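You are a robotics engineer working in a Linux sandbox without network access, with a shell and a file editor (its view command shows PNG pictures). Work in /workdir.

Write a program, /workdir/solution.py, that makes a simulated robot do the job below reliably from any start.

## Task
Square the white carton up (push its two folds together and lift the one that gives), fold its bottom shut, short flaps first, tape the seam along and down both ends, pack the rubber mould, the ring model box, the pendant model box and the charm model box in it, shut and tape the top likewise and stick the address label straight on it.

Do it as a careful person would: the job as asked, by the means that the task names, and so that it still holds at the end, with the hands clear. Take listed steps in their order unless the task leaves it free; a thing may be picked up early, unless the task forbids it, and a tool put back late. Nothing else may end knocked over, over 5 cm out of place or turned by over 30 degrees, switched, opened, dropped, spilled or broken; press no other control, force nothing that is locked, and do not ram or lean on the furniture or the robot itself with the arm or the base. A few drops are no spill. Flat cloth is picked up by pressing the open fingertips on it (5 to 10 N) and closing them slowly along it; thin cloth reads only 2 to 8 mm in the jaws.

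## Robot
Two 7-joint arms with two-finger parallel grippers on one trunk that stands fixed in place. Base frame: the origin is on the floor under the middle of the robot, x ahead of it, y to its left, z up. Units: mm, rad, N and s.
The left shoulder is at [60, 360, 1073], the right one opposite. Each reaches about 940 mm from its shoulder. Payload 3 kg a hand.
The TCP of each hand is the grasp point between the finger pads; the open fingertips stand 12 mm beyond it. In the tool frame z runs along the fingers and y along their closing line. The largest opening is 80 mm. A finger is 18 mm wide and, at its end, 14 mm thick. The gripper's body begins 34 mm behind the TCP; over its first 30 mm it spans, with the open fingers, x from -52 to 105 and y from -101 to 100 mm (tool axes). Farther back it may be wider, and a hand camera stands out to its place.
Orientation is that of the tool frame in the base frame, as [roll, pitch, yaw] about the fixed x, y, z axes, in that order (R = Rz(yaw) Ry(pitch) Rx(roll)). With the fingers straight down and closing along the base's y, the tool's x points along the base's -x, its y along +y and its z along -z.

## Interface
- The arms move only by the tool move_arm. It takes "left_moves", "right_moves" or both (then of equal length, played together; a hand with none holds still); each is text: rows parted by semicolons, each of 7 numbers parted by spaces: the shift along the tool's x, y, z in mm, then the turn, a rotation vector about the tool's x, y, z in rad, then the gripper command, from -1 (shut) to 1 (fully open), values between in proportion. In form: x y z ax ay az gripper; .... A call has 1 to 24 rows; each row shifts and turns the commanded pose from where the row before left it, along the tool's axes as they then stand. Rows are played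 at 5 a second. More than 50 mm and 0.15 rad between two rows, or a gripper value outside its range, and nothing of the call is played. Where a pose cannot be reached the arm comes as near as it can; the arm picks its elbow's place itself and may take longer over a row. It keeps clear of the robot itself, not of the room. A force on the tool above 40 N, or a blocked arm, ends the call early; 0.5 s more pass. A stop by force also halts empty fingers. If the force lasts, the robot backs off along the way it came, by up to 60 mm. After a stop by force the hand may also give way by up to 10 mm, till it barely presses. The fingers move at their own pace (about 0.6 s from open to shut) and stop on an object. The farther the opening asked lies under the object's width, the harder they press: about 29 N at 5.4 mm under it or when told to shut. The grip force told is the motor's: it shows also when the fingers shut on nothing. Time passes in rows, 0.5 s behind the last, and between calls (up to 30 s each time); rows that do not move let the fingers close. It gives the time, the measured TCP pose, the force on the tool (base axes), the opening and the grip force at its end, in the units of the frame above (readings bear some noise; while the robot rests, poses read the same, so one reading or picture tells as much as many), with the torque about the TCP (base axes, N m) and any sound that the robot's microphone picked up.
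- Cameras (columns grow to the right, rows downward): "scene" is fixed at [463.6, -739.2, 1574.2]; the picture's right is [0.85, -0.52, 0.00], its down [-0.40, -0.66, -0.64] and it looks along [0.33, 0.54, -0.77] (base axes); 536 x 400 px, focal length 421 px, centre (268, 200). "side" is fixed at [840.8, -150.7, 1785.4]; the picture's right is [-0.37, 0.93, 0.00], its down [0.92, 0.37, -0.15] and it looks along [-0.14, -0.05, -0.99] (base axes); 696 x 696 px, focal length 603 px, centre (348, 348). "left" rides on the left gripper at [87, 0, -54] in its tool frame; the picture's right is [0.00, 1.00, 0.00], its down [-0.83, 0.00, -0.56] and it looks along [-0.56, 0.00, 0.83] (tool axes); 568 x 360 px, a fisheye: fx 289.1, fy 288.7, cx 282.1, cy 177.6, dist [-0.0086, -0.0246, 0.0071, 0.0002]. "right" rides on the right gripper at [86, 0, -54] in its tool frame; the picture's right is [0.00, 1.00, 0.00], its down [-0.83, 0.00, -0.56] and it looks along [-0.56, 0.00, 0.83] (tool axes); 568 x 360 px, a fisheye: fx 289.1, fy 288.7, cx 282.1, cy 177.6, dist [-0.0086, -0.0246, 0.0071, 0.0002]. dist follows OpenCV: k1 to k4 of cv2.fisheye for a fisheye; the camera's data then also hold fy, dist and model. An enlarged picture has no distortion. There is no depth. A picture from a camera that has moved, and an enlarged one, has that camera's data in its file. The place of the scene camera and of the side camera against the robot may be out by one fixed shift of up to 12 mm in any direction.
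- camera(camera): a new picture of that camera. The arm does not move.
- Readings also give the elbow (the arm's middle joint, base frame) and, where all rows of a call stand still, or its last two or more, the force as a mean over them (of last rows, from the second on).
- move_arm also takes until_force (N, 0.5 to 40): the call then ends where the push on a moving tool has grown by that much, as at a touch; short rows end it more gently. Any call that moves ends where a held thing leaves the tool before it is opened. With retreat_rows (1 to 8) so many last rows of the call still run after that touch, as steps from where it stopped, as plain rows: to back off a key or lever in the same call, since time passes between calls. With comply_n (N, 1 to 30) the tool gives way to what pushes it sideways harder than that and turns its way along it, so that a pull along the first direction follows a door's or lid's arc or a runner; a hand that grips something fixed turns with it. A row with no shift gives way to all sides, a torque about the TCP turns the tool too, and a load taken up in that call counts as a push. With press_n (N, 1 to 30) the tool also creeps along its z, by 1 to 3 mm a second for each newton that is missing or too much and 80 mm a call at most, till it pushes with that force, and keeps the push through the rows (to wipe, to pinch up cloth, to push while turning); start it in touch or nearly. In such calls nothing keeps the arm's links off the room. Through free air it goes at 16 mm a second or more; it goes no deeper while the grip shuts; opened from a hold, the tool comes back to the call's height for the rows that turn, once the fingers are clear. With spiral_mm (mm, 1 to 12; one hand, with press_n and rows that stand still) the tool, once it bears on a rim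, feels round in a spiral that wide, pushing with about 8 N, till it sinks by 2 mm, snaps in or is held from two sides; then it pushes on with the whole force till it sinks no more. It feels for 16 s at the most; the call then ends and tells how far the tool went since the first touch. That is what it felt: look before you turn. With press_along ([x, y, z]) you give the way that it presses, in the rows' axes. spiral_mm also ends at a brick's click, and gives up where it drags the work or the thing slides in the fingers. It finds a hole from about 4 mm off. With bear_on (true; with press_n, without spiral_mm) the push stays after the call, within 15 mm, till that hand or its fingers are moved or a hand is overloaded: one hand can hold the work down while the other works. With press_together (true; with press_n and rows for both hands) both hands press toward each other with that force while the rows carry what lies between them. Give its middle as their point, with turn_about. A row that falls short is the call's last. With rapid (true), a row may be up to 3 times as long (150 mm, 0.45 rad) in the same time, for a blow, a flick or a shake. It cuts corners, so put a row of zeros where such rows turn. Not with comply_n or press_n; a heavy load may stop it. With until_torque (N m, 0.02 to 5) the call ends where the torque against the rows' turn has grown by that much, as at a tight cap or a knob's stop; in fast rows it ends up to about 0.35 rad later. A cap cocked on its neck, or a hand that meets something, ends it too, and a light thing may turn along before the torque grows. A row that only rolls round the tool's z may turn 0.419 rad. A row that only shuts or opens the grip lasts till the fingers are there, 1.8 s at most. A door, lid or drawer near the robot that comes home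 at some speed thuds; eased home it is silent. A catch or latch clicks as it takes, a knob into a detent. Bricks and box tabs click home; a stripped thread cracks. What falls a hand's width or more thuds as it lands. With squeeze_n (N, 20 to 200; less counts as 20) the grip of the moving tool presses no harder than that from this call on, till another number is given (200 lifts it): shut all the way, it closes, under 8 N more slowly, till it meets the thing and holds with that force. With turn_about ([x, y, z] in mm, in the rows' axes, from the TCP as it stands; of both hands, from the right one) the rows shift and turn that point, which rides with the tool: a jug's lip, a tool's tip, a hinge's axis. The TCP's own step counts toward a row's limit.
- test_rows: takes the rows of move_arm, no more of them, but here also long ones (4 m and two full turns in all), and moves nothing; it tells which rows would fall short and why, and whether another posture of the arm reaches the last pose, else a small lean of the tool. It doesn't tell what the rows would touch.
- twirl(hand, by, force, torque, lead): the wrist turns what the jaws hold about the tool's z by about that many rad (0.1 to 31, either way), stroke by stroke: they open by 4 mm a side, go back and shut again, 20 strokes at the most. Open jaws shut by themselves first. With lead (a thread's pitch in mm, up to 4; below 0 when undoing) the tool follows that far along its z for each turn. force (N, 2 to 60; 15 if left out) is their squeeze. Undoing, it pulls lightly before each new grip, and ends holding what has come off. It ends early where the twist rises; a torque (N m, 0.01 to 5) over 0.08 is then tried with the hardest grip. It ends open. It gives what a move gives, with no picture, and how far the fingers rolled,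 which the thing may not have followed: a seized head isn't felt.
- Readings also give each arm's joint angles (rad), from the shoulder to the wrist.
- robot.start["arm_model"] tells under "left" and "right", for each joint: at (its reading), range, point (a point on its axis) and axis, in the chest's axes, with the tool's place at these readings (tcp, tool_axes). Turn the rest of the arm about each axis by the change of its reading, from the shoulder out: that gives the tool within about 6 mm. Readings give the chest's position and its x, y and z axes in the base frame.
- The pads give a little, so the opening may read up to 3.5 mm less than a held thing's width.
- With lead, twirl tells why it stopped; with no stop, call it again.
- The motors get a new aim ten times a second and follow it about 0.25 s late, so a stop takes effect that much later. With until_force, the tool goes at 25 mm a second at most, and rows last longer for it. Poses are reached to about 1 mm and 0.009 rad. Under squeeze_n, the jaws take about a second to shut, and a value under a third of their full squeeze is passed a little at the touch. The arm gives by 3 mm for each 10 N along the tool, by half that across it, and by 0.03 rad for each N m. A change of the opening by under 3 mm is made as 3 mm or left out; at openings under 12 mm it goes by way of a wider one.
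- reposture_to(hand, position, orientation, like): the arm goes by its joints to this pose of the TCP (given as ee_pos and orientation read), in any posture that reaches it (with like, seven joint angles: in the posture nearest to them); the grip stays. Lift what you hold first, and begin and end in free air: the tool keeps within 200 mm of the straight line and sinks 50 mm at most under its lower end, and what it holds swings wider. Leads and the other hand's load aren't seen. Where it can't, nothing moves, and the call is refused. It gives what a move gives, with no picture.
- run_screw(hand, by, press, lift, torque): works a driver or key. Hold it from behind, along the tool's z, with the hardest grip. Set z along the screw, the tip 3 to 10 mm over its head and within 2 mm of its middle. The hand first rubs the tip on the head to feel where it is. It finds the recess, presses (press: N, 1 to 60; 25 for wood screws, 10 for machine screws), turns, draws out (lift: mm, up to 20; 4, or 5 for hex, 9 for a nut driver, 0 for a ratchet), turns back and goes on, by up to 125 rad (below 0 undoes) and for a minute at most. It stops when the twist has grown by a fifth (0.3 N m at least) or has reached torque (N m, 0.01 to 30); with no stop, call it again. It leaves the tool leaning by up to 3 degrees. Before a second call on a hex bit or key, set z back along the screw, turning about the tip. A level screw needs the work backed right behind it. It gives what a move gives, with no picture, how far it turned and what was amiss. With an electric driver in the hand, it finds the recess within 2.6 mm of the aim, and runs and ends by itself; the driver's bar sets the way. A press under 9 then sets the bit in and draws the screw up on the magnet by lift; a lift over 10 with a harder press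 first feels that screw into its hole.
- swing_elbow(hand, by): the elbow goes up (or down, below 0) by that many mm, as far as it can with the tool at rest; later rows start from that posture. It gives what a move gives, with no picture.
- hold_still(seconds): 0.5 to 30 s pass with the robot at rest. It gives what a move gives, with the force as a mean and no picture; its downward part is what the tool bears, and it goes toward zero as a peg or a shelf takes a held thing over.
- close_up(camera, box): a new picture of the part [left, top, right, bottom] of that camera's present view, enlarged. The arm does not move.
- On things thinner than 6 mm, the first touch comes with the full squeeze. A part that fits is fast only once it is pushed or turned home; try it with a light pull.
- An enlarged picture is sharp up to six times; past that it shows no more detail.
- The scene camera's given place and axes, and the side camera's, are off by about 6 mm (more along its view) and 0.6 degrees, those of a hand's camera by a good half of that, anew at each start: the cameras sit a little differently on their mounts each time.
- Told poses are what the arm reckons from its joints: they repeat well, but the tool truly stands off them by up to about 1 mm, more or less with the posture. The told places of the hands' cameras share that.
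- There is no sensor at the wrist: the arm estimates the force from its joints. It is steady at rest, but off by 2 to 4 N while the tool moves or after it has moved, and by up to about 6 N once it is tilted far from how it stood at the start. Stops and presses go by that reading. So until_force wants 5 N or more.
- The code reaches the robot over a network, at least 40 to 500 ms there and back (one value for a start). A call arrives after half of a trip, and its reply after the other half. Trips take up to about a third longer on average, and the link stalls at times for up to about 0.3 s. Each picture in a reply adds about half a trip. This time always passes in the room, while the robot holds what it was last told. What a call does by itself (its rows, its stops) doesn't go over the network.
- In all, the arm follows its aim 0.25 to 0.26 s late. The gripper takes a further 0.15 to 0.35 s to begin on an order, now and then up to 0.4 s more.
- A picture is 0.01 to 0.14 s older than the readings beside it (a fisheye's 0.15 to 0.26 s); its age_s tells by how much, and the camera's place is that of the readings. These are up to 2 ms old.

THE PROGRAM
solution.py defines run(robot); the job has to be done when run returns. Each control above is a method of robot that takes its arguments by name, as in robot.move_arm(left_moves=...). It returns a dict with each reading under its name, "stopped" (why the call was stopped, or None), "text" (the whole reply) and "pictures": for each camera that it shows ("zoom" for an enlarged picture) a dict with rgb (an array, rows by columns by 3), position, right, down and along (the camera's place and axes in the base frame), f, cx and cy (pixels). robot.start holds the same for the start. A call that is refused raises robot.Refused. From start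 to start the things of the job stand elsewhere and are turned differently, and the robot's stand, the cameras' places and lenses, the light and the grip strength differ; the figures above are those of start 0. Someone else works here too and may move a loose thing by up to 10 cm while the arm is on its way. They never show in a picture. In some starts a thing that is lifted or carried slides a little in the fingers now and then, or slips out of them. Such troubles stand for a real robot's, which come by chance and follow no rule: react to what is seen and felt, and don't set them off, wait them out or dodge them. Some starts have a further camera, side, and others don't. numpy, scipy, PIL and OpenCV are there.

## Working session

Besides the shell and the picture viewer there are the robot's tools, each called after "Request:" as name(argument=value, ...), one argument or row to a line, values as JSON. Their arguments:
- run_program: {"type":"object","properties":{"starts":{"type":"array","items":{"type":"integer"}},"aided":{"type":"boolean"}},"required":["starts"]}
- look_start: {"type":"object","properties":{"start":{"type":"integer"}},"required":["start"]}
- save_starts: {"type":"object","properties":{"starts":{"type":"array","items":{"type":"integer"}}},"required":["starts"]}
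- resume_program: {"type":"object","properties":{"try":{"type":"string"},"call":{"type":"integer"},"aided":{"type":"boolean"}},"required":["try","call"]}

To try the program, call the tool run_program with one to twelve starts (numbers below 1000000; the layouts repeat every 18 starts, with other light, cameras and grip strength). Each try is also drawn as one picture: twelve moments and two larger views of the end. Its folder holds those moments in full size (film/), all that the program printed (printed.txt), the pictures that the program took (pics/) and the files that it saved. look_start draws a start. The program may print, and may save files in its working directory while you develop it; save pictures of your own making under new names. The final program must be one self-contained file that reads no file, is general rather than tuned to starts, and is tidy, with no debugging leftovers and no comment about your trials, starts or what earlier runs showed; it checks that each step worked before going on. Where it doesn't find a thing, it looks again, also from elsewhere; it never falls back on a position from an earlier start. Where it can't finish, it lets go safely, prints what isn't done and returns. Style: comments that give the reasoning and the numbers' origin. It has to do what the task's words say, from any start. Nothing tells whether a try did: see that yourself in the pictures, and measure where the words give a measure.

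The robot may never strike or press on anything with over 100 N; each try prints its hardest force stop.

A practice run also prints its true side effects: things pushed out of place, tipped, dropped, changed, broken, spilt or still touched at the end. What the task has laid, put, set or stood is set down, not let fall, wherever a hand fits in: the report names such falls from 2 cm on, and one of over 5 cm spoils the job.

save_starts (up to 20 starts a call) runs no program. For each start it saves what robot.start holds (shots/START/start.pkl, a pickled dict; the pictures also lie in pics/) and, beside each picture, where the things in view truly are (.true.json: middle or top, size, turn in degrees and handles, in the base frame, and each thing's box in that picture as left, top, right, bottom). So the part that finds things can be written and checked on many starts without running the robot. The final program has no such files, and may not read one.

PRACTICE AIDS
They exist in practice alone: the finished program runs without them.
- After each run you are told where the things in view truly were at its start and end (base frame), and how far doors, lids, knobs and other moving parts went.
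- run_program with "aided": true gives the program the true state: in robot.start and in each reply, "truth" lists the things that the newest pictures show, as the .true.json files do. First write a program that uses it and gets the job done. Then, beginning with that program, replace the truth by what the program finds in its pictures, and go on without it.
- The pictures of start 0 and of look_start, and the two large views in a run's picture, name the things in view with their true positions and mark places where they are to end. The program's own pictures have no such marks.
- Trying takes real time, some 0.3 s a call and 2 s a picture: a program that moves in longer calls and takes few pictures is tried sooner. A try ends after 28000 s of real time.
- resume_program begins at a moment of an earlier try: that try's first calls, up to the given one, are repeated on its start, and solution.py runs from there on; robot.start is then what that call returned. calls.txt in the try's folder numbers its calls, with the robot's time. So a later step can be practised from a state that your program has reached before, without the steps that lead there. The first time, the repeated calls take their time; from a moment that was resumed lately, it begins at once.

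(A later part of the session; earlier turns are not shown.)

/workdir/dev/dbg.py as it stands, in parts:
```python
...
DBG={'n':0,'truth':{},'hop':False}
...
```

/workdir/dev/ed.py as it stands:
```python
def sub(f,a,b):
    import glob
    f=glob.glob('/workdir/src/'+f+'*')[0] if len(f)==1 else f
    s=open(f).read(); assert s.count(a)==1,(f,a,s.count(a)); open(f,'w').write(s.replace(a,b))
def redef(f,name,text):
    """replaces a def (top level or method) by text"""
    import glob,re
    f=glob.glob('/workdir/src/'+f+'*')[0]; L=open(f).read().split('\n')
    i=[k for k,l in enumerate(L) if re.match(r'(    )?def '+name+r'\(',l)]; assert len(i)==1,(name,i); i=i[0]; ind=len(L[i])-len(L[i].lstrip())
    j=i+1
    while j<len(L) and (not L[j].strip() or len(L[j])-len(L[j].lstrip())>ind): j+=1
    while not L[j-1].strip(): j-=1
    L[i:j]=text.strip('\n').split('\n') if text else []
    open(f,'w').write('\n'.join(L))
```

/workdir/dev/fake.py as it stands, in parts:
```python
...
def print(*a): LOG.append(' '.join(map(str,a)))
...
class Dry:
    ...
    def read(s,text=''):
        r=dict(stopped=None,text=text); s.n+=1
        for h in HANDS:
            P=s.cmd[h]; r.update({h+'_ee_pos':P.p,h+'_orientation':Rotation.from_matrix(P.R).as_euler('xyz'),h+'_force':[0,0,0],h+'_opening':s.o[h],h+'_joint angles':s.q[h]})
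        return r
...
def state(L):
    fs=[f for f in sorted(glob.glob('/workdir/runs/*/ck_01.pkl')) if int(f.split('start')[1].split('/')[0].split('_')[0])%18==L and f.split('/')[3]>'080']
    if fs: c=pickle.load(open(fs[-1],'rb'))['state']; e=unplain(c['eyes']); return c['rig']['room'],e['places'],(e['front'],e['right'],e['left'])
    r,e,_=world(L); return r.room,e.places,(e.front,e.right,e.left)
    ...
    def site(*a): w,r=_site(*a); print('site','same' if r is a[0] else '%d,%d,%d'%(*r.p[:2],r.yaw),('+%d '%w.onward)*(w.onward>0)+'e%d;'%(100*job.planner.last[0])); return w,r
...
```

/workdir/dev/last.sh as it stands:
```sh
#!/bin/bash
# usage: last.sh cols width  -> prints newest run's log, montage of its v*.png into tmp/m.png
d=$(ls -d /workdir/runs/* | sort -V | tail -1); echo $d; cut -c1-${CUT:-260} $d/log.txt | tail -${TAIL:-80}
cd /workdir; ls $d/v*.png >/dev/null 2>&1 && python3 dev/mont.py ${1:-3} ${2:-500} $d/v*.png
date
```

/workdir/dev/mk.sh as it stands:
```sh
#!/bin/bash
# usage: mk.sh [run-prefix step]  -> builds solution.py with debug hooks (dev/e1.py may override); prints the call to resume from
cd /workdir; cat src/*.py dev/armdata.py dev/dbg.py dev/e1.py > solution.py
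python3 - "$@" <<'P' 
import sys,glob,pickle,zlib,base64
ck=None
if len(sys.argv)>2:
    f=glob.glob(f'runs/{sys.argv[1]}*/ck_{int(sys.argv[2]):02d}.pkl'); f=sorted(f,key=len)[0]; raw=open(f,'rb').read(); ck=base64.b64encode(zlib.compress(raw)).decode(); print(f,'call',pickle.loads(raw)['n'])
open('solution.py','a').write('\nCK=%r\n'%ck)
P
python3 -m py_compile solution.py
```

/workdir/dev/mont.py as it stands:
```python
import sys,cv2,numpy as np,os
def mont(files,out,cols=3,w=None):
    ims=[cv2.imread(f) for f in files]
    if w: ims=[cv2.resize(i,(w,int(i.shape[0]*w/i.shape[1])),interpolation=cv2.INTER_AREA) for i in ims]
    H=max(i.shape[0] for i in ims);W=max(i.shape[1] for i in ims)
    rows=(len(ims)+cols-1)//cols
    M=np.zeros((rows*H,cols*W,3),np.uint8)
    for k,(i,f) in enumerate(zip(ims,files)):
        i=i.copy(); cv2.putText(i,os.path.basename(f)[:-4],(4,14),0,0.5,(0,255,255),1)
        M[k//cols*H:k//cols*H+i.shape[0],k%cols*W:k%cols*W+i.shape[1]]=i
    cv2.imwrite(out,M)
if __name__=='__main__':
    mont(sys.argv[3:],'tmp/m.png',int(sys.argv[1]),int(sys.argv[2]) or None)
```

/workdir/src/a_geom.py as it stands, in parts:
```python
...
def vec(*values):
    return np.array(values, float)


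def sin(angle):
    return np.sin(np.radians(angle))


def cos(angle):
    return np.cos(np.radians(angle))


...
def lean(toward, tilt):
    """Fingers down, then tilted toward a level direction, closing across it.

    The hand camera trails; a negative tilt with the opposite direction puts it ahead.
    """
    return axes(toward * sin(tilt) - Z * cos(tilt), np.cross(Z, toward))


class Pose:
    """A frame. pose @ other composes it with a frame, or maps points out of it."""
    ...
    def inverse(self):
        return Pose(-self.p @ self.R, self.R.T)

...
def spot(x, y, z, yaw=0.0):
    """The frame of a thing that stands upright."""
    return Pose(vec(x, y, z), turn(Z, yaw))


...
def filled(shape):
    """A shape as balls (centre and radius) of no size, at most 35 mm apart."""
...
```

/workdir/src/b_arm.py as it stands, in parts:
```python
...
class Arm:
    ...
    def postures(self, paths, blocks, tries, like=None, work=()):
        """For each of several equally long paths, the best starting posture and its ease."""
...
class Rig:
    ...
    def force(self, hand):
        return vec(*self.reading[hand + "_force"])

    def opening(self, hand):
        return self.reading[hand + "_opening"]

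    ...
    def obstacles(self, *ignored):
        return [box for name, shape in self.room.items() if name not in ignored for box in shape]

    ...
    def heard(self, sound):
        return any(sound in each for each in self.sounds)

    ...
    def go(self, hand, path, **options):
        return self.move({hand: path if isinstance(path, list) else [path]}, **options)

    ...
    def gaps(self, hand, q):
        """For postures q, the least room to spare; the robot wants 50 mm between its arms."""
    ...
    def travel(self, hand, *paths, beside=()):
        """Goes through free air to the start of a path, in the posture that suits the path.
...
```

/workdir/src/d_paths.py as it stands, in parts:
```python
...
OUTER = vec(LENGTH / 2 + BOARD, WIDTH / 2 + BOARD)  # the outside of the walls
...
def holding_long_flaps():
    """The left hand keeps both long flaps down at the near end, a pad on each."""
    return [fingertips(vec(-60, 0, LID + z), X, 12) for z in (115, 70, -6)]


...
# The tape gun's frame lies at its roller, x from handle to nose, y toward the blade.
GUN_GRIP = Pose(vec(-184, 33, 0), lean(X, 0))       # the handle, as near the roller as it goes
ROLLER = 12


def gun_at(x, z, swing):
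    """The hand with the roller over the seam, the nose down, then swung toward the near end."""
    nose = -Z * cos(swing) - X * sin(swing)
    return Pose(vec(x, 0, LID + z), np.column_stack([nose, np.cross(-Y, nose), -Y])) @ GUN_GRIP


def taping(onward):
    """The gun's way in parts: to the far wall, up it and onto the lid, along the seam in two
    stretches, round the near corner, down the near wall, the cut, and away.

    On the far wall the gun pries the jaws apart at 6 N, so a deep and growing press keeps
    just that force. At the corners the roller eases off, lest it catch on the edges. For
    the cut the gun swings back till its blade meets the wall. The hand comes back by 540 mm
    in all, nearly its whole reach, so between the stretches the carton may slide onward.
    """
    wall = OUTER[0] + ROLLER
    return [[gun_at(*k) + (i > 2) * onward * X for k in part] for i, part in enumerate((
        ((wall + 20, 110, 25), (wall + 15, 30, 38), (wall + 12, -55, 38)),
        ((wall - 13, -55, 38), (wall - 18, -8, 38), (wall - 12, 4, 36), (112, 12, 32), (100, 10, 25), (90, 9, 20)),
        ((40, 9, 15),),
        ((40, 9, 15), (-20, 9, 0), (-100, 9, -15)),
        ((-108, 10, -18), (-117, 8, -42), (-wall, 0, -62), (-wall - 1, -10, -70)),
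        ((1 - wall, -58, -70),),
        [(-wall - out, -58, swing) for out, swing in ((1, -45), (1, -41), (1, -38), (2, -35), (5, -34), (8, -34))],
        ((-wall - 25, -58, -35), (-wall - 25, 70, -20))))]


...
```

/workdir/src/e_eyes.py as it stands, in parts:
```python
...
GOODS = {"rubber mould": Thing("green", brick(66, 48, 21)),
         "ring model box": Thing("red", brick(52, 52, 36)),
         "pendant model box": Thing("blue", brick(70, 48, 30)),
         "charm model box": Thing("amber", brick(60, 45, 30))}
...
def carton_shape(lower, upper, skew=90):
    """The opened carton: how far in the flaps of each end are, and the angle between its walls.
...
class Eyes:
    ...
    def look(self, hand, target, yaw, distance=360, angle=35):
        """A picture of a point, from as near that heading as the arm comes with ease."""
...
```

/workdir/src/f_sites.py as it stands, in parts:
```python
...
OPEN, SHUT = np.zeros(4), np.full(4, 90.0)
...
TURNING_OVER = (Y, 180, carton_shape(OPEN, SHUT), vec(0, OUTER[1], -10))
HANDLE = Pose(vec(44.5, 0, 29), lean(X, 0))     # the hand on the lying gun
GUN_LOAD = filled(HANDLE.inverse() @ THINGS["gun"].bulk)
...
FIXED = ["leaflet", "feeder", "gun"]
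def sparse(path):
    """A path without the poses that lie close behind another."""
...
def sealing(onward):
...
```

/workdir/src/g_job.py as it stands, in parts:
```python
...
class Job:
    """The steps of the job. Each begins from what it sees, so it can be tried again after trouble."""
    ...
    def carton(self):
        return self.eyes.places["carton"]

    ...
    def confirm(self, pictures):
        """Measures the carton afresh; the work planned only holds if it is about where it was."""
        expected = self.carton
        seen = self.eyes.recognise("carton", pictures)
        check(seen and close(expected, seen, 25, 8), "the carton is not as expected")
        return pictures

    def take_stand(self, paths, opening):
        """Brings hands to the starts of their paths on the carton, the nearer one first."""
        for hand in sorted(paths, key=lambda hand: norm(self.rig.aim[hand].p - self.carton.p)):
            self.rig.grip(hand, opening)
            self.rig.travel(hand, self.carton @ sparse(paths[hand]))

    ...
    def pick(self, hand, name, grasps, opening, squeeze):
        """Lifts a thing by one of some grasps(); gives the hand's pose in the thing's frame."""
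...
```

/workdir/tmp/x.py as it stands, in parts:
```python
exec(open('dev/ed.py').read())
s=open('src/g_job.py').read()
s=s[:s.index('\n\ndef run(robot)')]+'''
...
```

View /workdir/tmp/m.png

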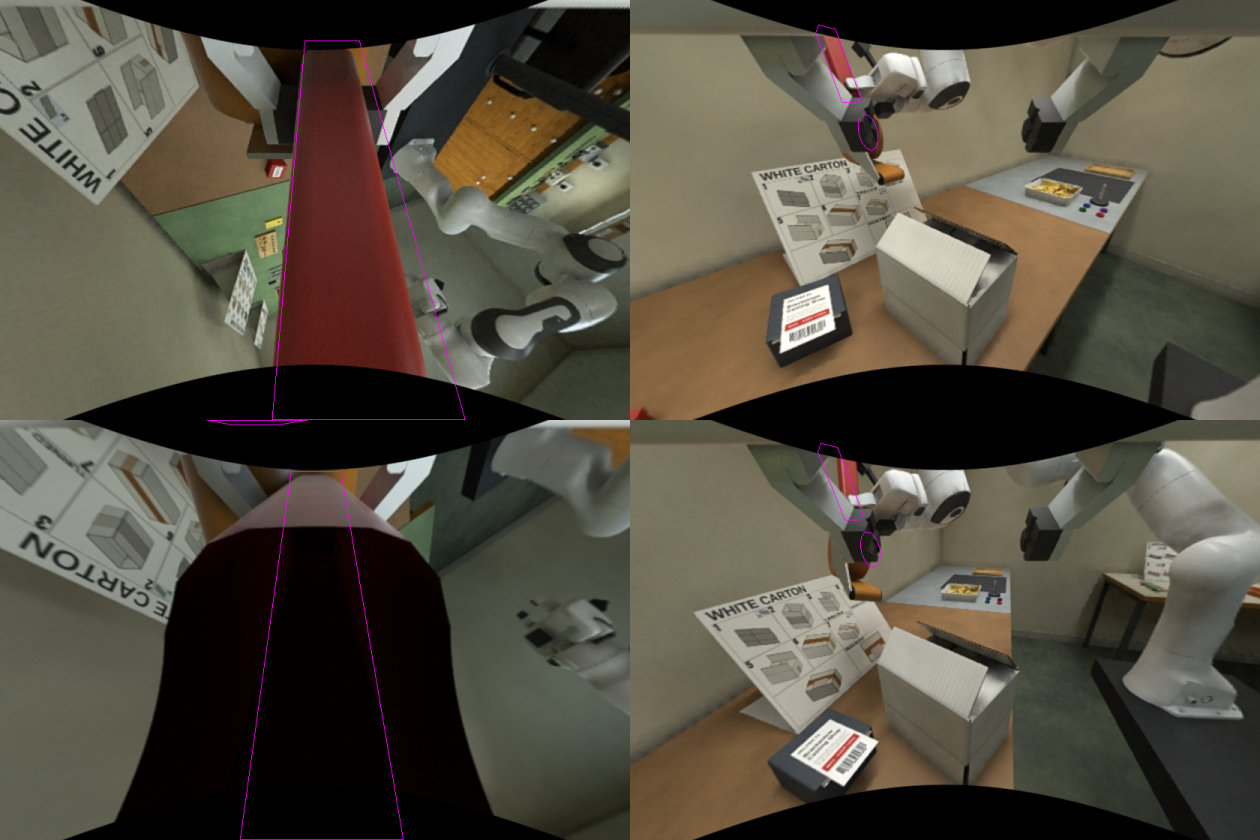

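```bash
cd /workdir; cat dev/fake.py; ls tmp/rooms
```

```text
"""kinematics-only dry run of the whole job: python3 dev/fake.py layouts..."""
import sys,builtins,traceback
exec(open('/workdir/dev/off.py').read())
LOG=[]
def print(*a): LOG.append(' '.join(map(str,a)))
def st(*a): pass
snap=tr=gr=st
class Dry:
    class Refused(Exception): pass
    def __init__(s):
        s.start=START; s.q={h:vec(*START[h+'_joint angles']) for h in HANDS}; s.cmd={h:s.fk(h) for h in HANDS}; s.o=dict.fromkeys(HANDS,80.); s.n=0; s.worst=(1,'')
        s.start=dict(START,**s.read())
    def fk(s,h): p,R=ARMS[h].forward(s.q[h][None])[:2]; return Pose(p[0],R[0])
    def read(s,text=''):
        r=dict(stopped=None,text=text); s.n+=1
        for h in HANDS:
            P=s.cmd[h]; r.update({h+'_ee_pos':P.p,h+'_orientation':Rotation.from_matrix(P.R).as_euler('xyz'),h+'_force':[0,0,0],h+'_opening':s.o[h],h+'_joint angles':s.q[h]})
        return r
    def move_arm(s,**k):
        text=''; rig=s.job.rig; rows={h:[vec(*map(float,r.split())) for r in k[h+'_moves'].split(';')] for h in HANDS if h+'_moves' in k}
        for i in range(len(list(rows.values())[0])):
            for h in rows:
                r=rows[h][i]; s.cmd[h]=P=s.cmd[h]@Pose(r[:3],Rotation.from_rotvec(r[3:6]).as_matrix()); o=40*(r[6]+1)
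                if o>0: s.o[h]=o; s.shut=getattr(s,'shut',set())-{h}
                elif h not in getattr(s,'shut',()):
                    s.o[h]=0; s.shut|={h}
                    for n in ['gun',*GOODS]:
                        if n in rig.room and distances(P.p[None],rig.room[n])[0]<8: s.o[h]=np.ptp(s.job.eyes.places[n]@THINGS[n].shape@P.R[:,1])
                q,e=ARMS[h].follow(s.q[h][None],P.p[None],P.R[None],6); s.q[h]=q[0]
                if e[0]<s.worst[0]: s.worst=(round(e[0],2),h[0]+':'+where())
                if e[0]<=-1: text+=h+' hand out of'; s.cmd[h]=s.fk(h)
            a,b=[ARMS[h].balls(s.q[h][None])[0] for h in HANDS]; g=(norm(a[:,None,:3]-b[:,:3])-a[:,None,3]-b[:,3]).min()
            if g<s.near[0] and 'fold_long' not in where(): s.near=(round(g),where())
            for h,B in zip(HANDS,(a,b)):
                for n in ['leaflet','feeder','gun','neighbours',*GOODS]:
                    if n in rig.room and distances(s.cmd[h].p[None],rig.room[n])[0]>30:
                        g=clearance(B,rig.room[n])
                        if g<s.hit[0] and not (n=='feeder' and 'take_label' in where()): s.hit=(round(float(g)),n.split()[0],where())
        return s.read(text)
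    def reposture_to(s,hand,like,**k): s.q[hand]=vec(*like); s.cmd[hand]=s.fk(hand); return s.read()
def where(): return '/'.join([f.name for f in traceback.extract_stack() if hasattr(Job,f.name) and f.name[0]!='_'][-2:])
def state(L):
    fs=[f for f in sorted(glob.glob('/workdir/runs/*/ck_01.pkl')) if int(f.split('start')[1].split('/')[0].split('_')[0])%18==L and f.split('/')[3]>'080']
    if fs: c=pickle.load(open(fs[-1],'rb'))['state']; e=unplain(c['eyes']); return c['rig']['room'],e['places'],(e['front'],e['right'],e['left'])
    r,e,_=world(L); return r.room,e.places,(e.front,e.right,e.left)
_check=check
def check(w,c):
    if 'between the hands' not in c and 'label' not in c: _check(w,c)
shown=lambda *a:np.ones(1); locate=lambda s,g,*a:(g,1)
def dry(N,verbose=False):
    rng=np.random.default_rng(N); LOG.clear()
    robot=Dry(); robot.near=robot.hit=(99,''); job=robot.job=Job(robot); rig,e=job.rig,job.eyes; rig.room,e.places,(e.front,e.right,e.left)=state(N%18); e.top=740
    e.shoot=lambda h:1; e.flap=lambda k,p:e.upper[k]; e.taped=e.sees_packed=lambda *a:True
    def rec(n,p):
        P=e.places[n]; k=1 if n=='carton' else .4; return e.place(n,Pose(P.p+k*vec(*rng.normal(0,1.5,2),0),turn(Z,k*rng.normal(0,.5))@P.R))
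    e.recognise=rec
    def touch(h,by,force=6): rig.shift(h,by-10*unit(by),step=20); return rig.pose(h)
    def bear(h,f,along=-Z,most=20): rig.shift(h,.6*f*along); return .6*f*along
    rig.touch,rig.bear=touch,bear
    _site=job.planner.site
    def site(*a): w,r=_site(*a); print('site','same' if r is a[0] else '%d,%d,%d'%(*r.p[:2],r.yaw),('+%d '%w.onward)*(w.onward>0)+'e%d;'%(100*job.planner.last[0])); return w,r
    job.planner.site=site; t=time.time(); res='ok'
    try:
        for name,step in job.steps[1:]: step()
    except Trouble as x: res='FAIL %s: %s @%s'%(name,x,'/'.join(f.name for f in traceback.extract_tb(x.__traceback__)[1:]))
    builtins.print(N,res,'%ds'%(time.time()-t),'n%d'%robot.n,'ease',*robot.worst,'arms',*robot.near,'hit',*robot.hit,'|',' '.join(l[5:] if l[0]=='s' else l.split()[1][:3]+('!' if 'True' in l else '') for l in LOG if l.startswith(('site','  aside'))),flush=True)
    return job
if __name__=='__main__':
    for N in sys.argv[1:]: job=dry(int(N))
0.pkl
10.pkl
12.pkl
14.pkl
2.pkl
3.pkl
5.pkl
6.pkl
7.pkl
9.pkl
```

```bash
cd /workdir && python3 - <<'P'
exec(open('dev/ed.py').read())
sub('d','''GUN_GRIP = Pose(vec(-184, 33, 0), lean(X, 0))       # the handle, as near the roller as it goes
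''','''# The hand takes the handle as near the roller as it goes. A weak grip would let the nose sink,
# so the hand leans till its camera lies over the handle's end and stops that.
GUN_GRIP = Pose(vec(-184, 33, -3), lean(X, 14))
''')
sub('f','HANDLE = Pose(vec(44.5, 0, 29), lean(X, 0))     #','HANDLE = GUN_GRIP + vec(228.5, -33, 29)         #')
sub('d','''        ((wall + 20, 110, 25), (wall + 15, 30, 38), (wall + 12, -55, 38)),
        ((wall - 13, -55, 38), (wall - 18, -8, 38), (wall - 12, 4, 36), (112, 12, 32),''','''        ((wall + 20, 110, 25), (wall + 15, 30, FS), (wall + 12, -55, FS)),
        ((wall - 13, -55, FS), (wall - 18, -8, FS), (wall - 12, 4, FS - 5), (112, 12, 34),''')
sub('d','ROLLER = 12\n','ROLLER = 12\nFS = 50\n')
P
cat > tmp/s1.py <<'E'
import sys
sys.argv,A=sys.argv[:1],sys.argv[1:]
exec(open('/workdir/dev/fake.py').read())
FS=int(A[0]); W=[sealing(o) for o in (70,140,200,260)]
for L in map(int,A[1:]):
    job=Job(Dry()); rig,e=job.rig,job.eyes; rig.room,e.places,(e.front,e.right,e.left)=state(L); e.top=740
    out=[]
    for w in W:
        try: _,r=job.planner.site(spot(500,-200,790,-100),carton_shape(SHUT,OPEN),[w],[]); out.append('%d:%d,%d,%d e%d r%d'%(w.onward,*r.p[:2],r.yaw,*100*vec(*job.planner.last[:2])))
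        except Trouble: out.append('-')
    builtins.print(FS,L,round(e.front),out,flush=True)
E
export OMP_NUM_THREADS=1; (python3 tmp/s1.py 50 7 3 10 & python3 tmp/s1.py 38 7 3 10; wait)
```

```text
38 7 528 ['70:642,-160,-23 e7 r7', '-', '-', '-']
50 7 528 ['-', '-', '-', '-']
50 3 335 ['70:525,-240,-23 e1 r1', '140:500,-200,-23 e10 r19', '200:465,-140,-11 e15 r22', '260:435,-200,0 e5 r5']
38 3 335 ['70:510,-200,-17 e9 r25', '140:470,-280,11 e15 r25', '200:480,-220,0 e20 r21', '260:435,-200,0 e5 r5']
50 10 332 ['70:525,-300,-29 e2 r16', '140:485,-200,-23 e10 r20', '200:462,-140,-11 e15 r16', '260:432,-180,0 e4 r4']
38 10 332 ['70:510,-200,-17 e9 r17', '140:470,-280,11 e15 r18', '200:462,-220,11 e18 r19', '260:432,-180,0 e4 r4']
```

```bash
cd /workdir && cat > tmp/s2.py <<'E'
import sys
sys.argv,A=sys.argv[:1],sys.argv[1:]
exec(open('/workdir/dev/fake.py').read())
FS=int(A[0]); z=int(A[1])
job=Job(Dry()); rig,e=job.rig,job.eyes; rig.room,e.places,(e.front,e.right,e.left)=state(7); e.top=740; P=job.planner
shape=carton_shape(SHUT if z<800 else OPEN,OPEN); out=''
for o in (0,70):
    w=sealing(o); balls=np.vstack([filled(shape),w.balls]); out+='FS%d z%d onward %d\n'%(FS,z,o)
    for yaw in range(-66,-17,8):
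        x=528+30+85*cos(yaw)-50*sin(yaw); sites=[spot(x,y,z,yaw) for y in range(-420,-59,60)]
        room=P.gaps(sites,balls,FIXED).min(0)
        es=[rig.arms[h].postures([s@path for s in sites],rig.obstacles('carton',*GOODS),32,work=path[0].inverse()@[*shape,*(() if k else w.beside)])[1] for k,(h,path) in enumerate(w.paths)]
        out+='%d x%d '%(yaw,x)+' '.join('%d/%d/%d'%(max(100*a,-9),max(100*b,-9),max(r,-9)) for a,b,r in zip(es[0],np.min(es[1:],0),room))+'\n'
builtins.print(out)
E
export OMP_NUM_THREADS=1; (python3 tmp/s2.py 50 790 & python3 tmp/s2.py 44 790; wait)
```

```text
FS44 z790 onward 0
-66 x638 -7/-9/-3 -9/-9/-9 -9/-9/12 -9/-9/52 -9/-9/65 -9/-9/60 -7/-9/78
-58 x645 -9/-9/-9 -7/-9/-9 -9/-9/11 -9/-9/56 -7/-9/61 -9/-9/65 -9/-9/62
-50 x650 -9/-9/-9 -7/-9/-9 -9/-9/23 -9/-9/68 -9/-9/62 -9/-9/70 -9/-9/49
-42 x654 -9/-9/-9 -7/-9/-1 -9/-9/35 -9/-9/86 -9/-9/70 -9/-9/58 -9/-9/45
-34 x656 -3/-9/-9 -7/-9/21 -7/-9/73 -9/-9/92 -9/-9/76 -9/-9/46 -9/-3/24
-26 x656 -9/-9/9 -9/-9/60 -9/-9/89 -9/-6/89 -9/31/67 -9/44/42 -9/51/0
-18 x654 -9/-9/42 -9/-9/70 -9/-9/70 -6/26/69 -9/34/66 -7/45/27 -9/50/-9
FS44 z790 onward 70
-66 x638 -7/-9/-3 -9/-9/-9 -9/-9/12 -9/-9/52 -9/-9/65 -9/-9/60 -7/-9/78
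-58 x645 -9/-9/-9 -7/-9/-9 -9/-9/11 -9/-9/56 -7/-9/61 -9/-9/65 -9/-9/61
-50 x650 14/-9/-9 -7/-9/-9 -9/-9/23 -9/-9/68 -9/-9/62 -9/-9/70 -9/-9/33
-42 x654 -9/-9/-9 7/-9/-1 -9/-9/35 -9/-9/86 -9/-9/70 -9/-9/50 -9/-9/8
-34 x656 -3/-9/-9 -7/-9/21 -7/-9/73 10/-9/92 -9/-9/76 -9/-9/30 -9/-9/4
-26 x656 -9/-9/9 -9/-9/60 -9/-9/89 -9/-6/89 -9/-4/59 -9/14/6 -9/37/0
-18 x654 -9/-9/39 -9/-9/70 -9/-9/70 -6/0/69 -9/11/39 -7/35/5 -9/44/-9

FS50 z790 onward 0
-66 x638 -7/-9/-8 -9/-9/-9 -9/-9/2 -9/-9/14 -9/-9/54 -9/-9/60 -7/-9/78
-58 x645 -9/-9/-9 -7/-9/-9 -9/-9/2 -9/-9/8 -7/-9/43 -9/-9/65 -9/-9/62
-50 x650 -9/-9/-9 -7/-9/-9 -9/-9/2 -9/-9/9 -9/-9/51 -9/-9/70 -9/-9/49
-42 x654 -9/-9/-9 -7/-9/-9 -9/-9/4 -9/-9/16 -9/-9/67 -9/-9/58 -9/-9/45
-34 x656 -3/-9/-9 -7/-9/5 -7/-9/17 -9/-9/36 -9/-9/76 -9/-9/46 -9/-3/24
-26 x656 -9/-9/3 -9/-9/12 -9/-9/17 -9/-6/53 -9/31/67 -9/44/42 -9/51/0
-18 x654 -9/-9/13 -9/-9/26 -9/-9/42 -6/26/54 -9/34/53 -7/45/27 -9/50/-9
FS50 z790 onward 70
-66 x638 -7/-9/-8 -9/-9/-9 -9/-9/2 -9/-9/14 -9/-9/54 -9/-9/60 -7/-9/78
-58 x645 -9/-9/-9 -7/-9/-9 -9/-9/2 -9/-9/8 -7/-9/43 -9/-9/65 -9/-9/61
-50 x650 -9/-9/-9 -7/-9/-9 -9/-9/2 -9/-9/9 -9/-9/51 -9/-9/70 -9/-9/33
-42 x654 -9/-9/-9 -7/-9/-9 -9/-9/4 -9/-9/16 -9/-9/67 -9/-9/50 -9/-9/8
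-34 x656 -3/-9/-9 -7/-9/5 -7/-9/17 -9/-9/36 -9/-9/76 -9/-9/30 -9/-9/4
-26 x656 -9/-9/3 -9/-9/12 -9/-9/17 -9/-6/53 -9/-4/59 -9/14/6 -9/37/0
-18 x654 -9/-9/13 -9/-9/26 -9/-9/42 -6/0/54 -9/11/39 -7/35/5 -9/44/-9
```

```bash
cd /workdir && cat > dev/e1.py <<'E'
UNTIL=4
def after(job):
    rig,eyes=job.rig,job.eyes
    job.pick("right", "gun", lambda: [HANDLE], 60, 200)
    rig.travel("right", job.carton @ sparse(sum(taping(0)[:3], [])), beside=job.carton @ holding_long_flaps())
    job.confirm([eyes.look("left", job.carton.p + 60 * Z, job.carton.yaw - 50, 400, 55)]); print(DBG['truth']['red tape gun'])
    c=job.carton; job.take_stand({"left": holding_long_flaps()}, 70); rig.go("left", c @ holding_long_flaps()[1:], step=12)
    w=OUTER[0]+ROLLER
    rig.go('right',c@[gun_at(w+20,110,25),gun_at(w+15,30,25)],step=20)
    for s in (10,20,28,34,38,44,50):
        rig.go('right',c@gun_at(w+12,-55,s),step=20); f0=rig.force('right'); l0=rig.force('left'); rig.sounds.clear()
        for k in ((w-13,-55,s),(w-16,-25,s)):
            rig.go('right',c@gun_at(*k),step=7); print(s,((rig.force('right')-f0)@c.R).round(1),((rig.force('left')-l0)@c.R).round(1),rig.opening('right'))
        if rig.heard('rip'): break
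        rig.go('right',c@gun_at(w+12,-25,s),step=20)
E
dev/mk.sh 087_start23 4
```

```text
runs/087_start23/ck_04.pkl call 262
```

Request:
resume_program(
  try="087_start23",
  call=262,
  aided=true,
)

```text
start 23: the program ran to its end; ended at 494 s after 29 calls; force stops 0; side effects: pc carton back bottom is still touched; pc carton front bottom is still touched; pc gun is still touched; picture: runs/088_start23/film.png
truly, at the start (base frame, mm): white carton middle [637.0, -157.0, 742.0], turned -125.0 degrees; rubber mould middle [487.0, -33.0, 750.0], turned -2.0 degrees; white carton inside top [603.0, -133.0, 818.0], turned -125.0 degrees; ring model box middle [596.0, 44.0, 758.0], turned -110.0 degrees; pendant model box middle [641.0, 177.0, 755.0], turned 110.0 degrees; charm model box middle [561.0, 283.0, 755.0], turned 29.0 degrees; address label middle [780.0, 71.0, 815.0], turned -82.0 degrees; white carton back bottom flap middle [481.0, -231.0, 751.0], turned to 0.0 degrees (shut 90.0, open 0.0); white carton back wall middle [552.0, -280.0, 751.0], turned to 178.0 degrees (shut 90.0, open 0.0); white carton right bottom flap middle [467.0, -258.0, 744.0], turned to -0.0 degrees (shut 90.0, open 0.0); white carton front bottom flap middle [566.0, -107.0, 742.0], turned to 0.0 degrees (shut 90.0, open 0.0); white carton left bottom flap middle [587.0, -85.0, 748.0], turned to 0.0 degrees (shut 90.0, open 0.0); white carton right wall middle [534.0, -305.0, 744.0], turned to 2.0 degrees (shut 90.0, open 0.0); white carton left wall middle [654.0, -132.0, 748.0], turned to 2.0 degrees (shut 90.0, open 0.0); white carton back top flap middle [623.0, -329.0, 751.0], turned to 0.0 degrees (shut 90.0, open 0.0); white carton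 right top flap middle [602.0, -352.0, 744.0], turned to -0.0 degrees (shut 90.0, open 0.0)
truly, at the end (base frame, mm): white carton middle [546.0, -200.0, 864.0], turned -26.0 degrees; rubber mould middle [700.0, 293.0, 750.0], turned -1.0 degrees; white carton inside top [580.0, -132.0, 906.0], turned -26.0 degrees; ring model box middle [801.0, 233.0, 758.0], turned -110.0 degrees; pendant model box middle [641.0, 177.0, 755.0], turned 110.0 degrees; charm model box middle [561.0, 283.0, 755.0], turned 29.0 degrees; address label middle [780.0, 71.0, 815.0], turned -82.0 degrees; white carton left bottom flap middle [520.0, -102.0, 908.0], turned to 89.7 degrees (shut 90.0, open 0.0); red tape gun middle [747.0, -213.0, 1020.0], turned 130.0 degrees; white carton front bottom flap middle [563.0, -166.0, 912.0], turned to 90.0 degrees (shut 90.0, open 0.0); white carton back bottom flap middle [600.0, -98.0, 912.0], turned to 90.0 degrees (shut 90.0, open 0.0); white carton left wall middle [486.0, -85.0, 864.0], turned to 89.0 degrees (shut 90.0, open 0.0); white carton back wall middle [616.0, -64.0, 864.0], turned to 90.9 degrees (shut 90.0, open 0.0); white carton right bottom flap middle [643.0, -162.0, 908.0], turned to 89.7 degrees (shut 90.0, open 0.0); white carton left top flap middle [486.0, -85.0, 782.0], turned to 0.0 degrees (shut 90.0, open 0.0); white carton front top flap middle [547.0, -199.0, 778.0], turned to 1.7 degrees (shut 90.0, open 0.0)
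truly, parts that move: white carton back bottom flap turns from 90 (shut) to 0 (open) degrees: 0 at the start, -1.5 to 90.3 on the way, 90 at the end; white carton back wall turns from 90 (shut) to 0 (open) degrees: 178 at the start, 81.5 to 178 on the way, 90.9 at the end; white carton right bottom flap turns from 90 (shut) to 0 (open) degrees: -0 at the start, -0 to 108.2 on the way, 89.7 at the end; white carton front bottom flap turns from 90 (shut) to 0 (open) degrees: 0 at the start, -1.5 to 90.3 on the way, 90 at the end; white carton left bottom flap turns from 90 (shut) to 0 (open) degrees: 0 at the start, 0 to 108.1 on the way, 89.7 at the end; white carton right wall turns from 90 (shut) to 0 (open) degrees: 2 at the start, 2 to 98.5 on the way, 88.8 at the end; white carton left wall turns from 90 (shut) to 0 (open) degrees: 2 at the start, 2 to 98.5 on the way, 89 at the end; white carton back top flap turns from 90 (shut) to 0 (open) degrees: 0 at the start, -0.4 to 1 on the way, 0.1 at the end
```

```bash
cd /workdir && CUT=220 dev/last.sh 3 500
```

```text
/workdir/runs/088_start23
  see gun #269 [ 570.5 -512.   739.7] -2.1 moved 1.2 0.2 q94/1 
picked t=466 r p[ 614.2 -513.3  894.6] F[-1.5 -0.1 -3.3] o22.1
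  INHAND gun [-2.  0. -1.]
  see carton #282 [ 580.9 -133.4  863.7] -26.0 moved 1.6 0.2 q93/1 sk88.9 [88. 34. 88. 45.] TRUE [ 581.8 -131.8  864. ] y-26.0 sk[88.8] Kb38 fb45 lb88 rb87 
{'name': 'red tape gun', 'centre': [803.0, -240.0, 1131.0], 'size': [307.0, 125.0, 58.0], 'yaw': 148.0, 'tilt': 92, 'foot_top_z': [965.0, 1298.0], 'handles': [[823.0, -254.0, 1223.0]]}
10 [3.4 1.3 0. ] [-0.1  0.  -0.1] 22.7
   heard rip
10 [ 3.3 -0.1 -0.4] [-0.7  0.2  0.4] 23.0
DONE #291 t=494
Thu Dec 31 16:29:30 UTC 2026
```

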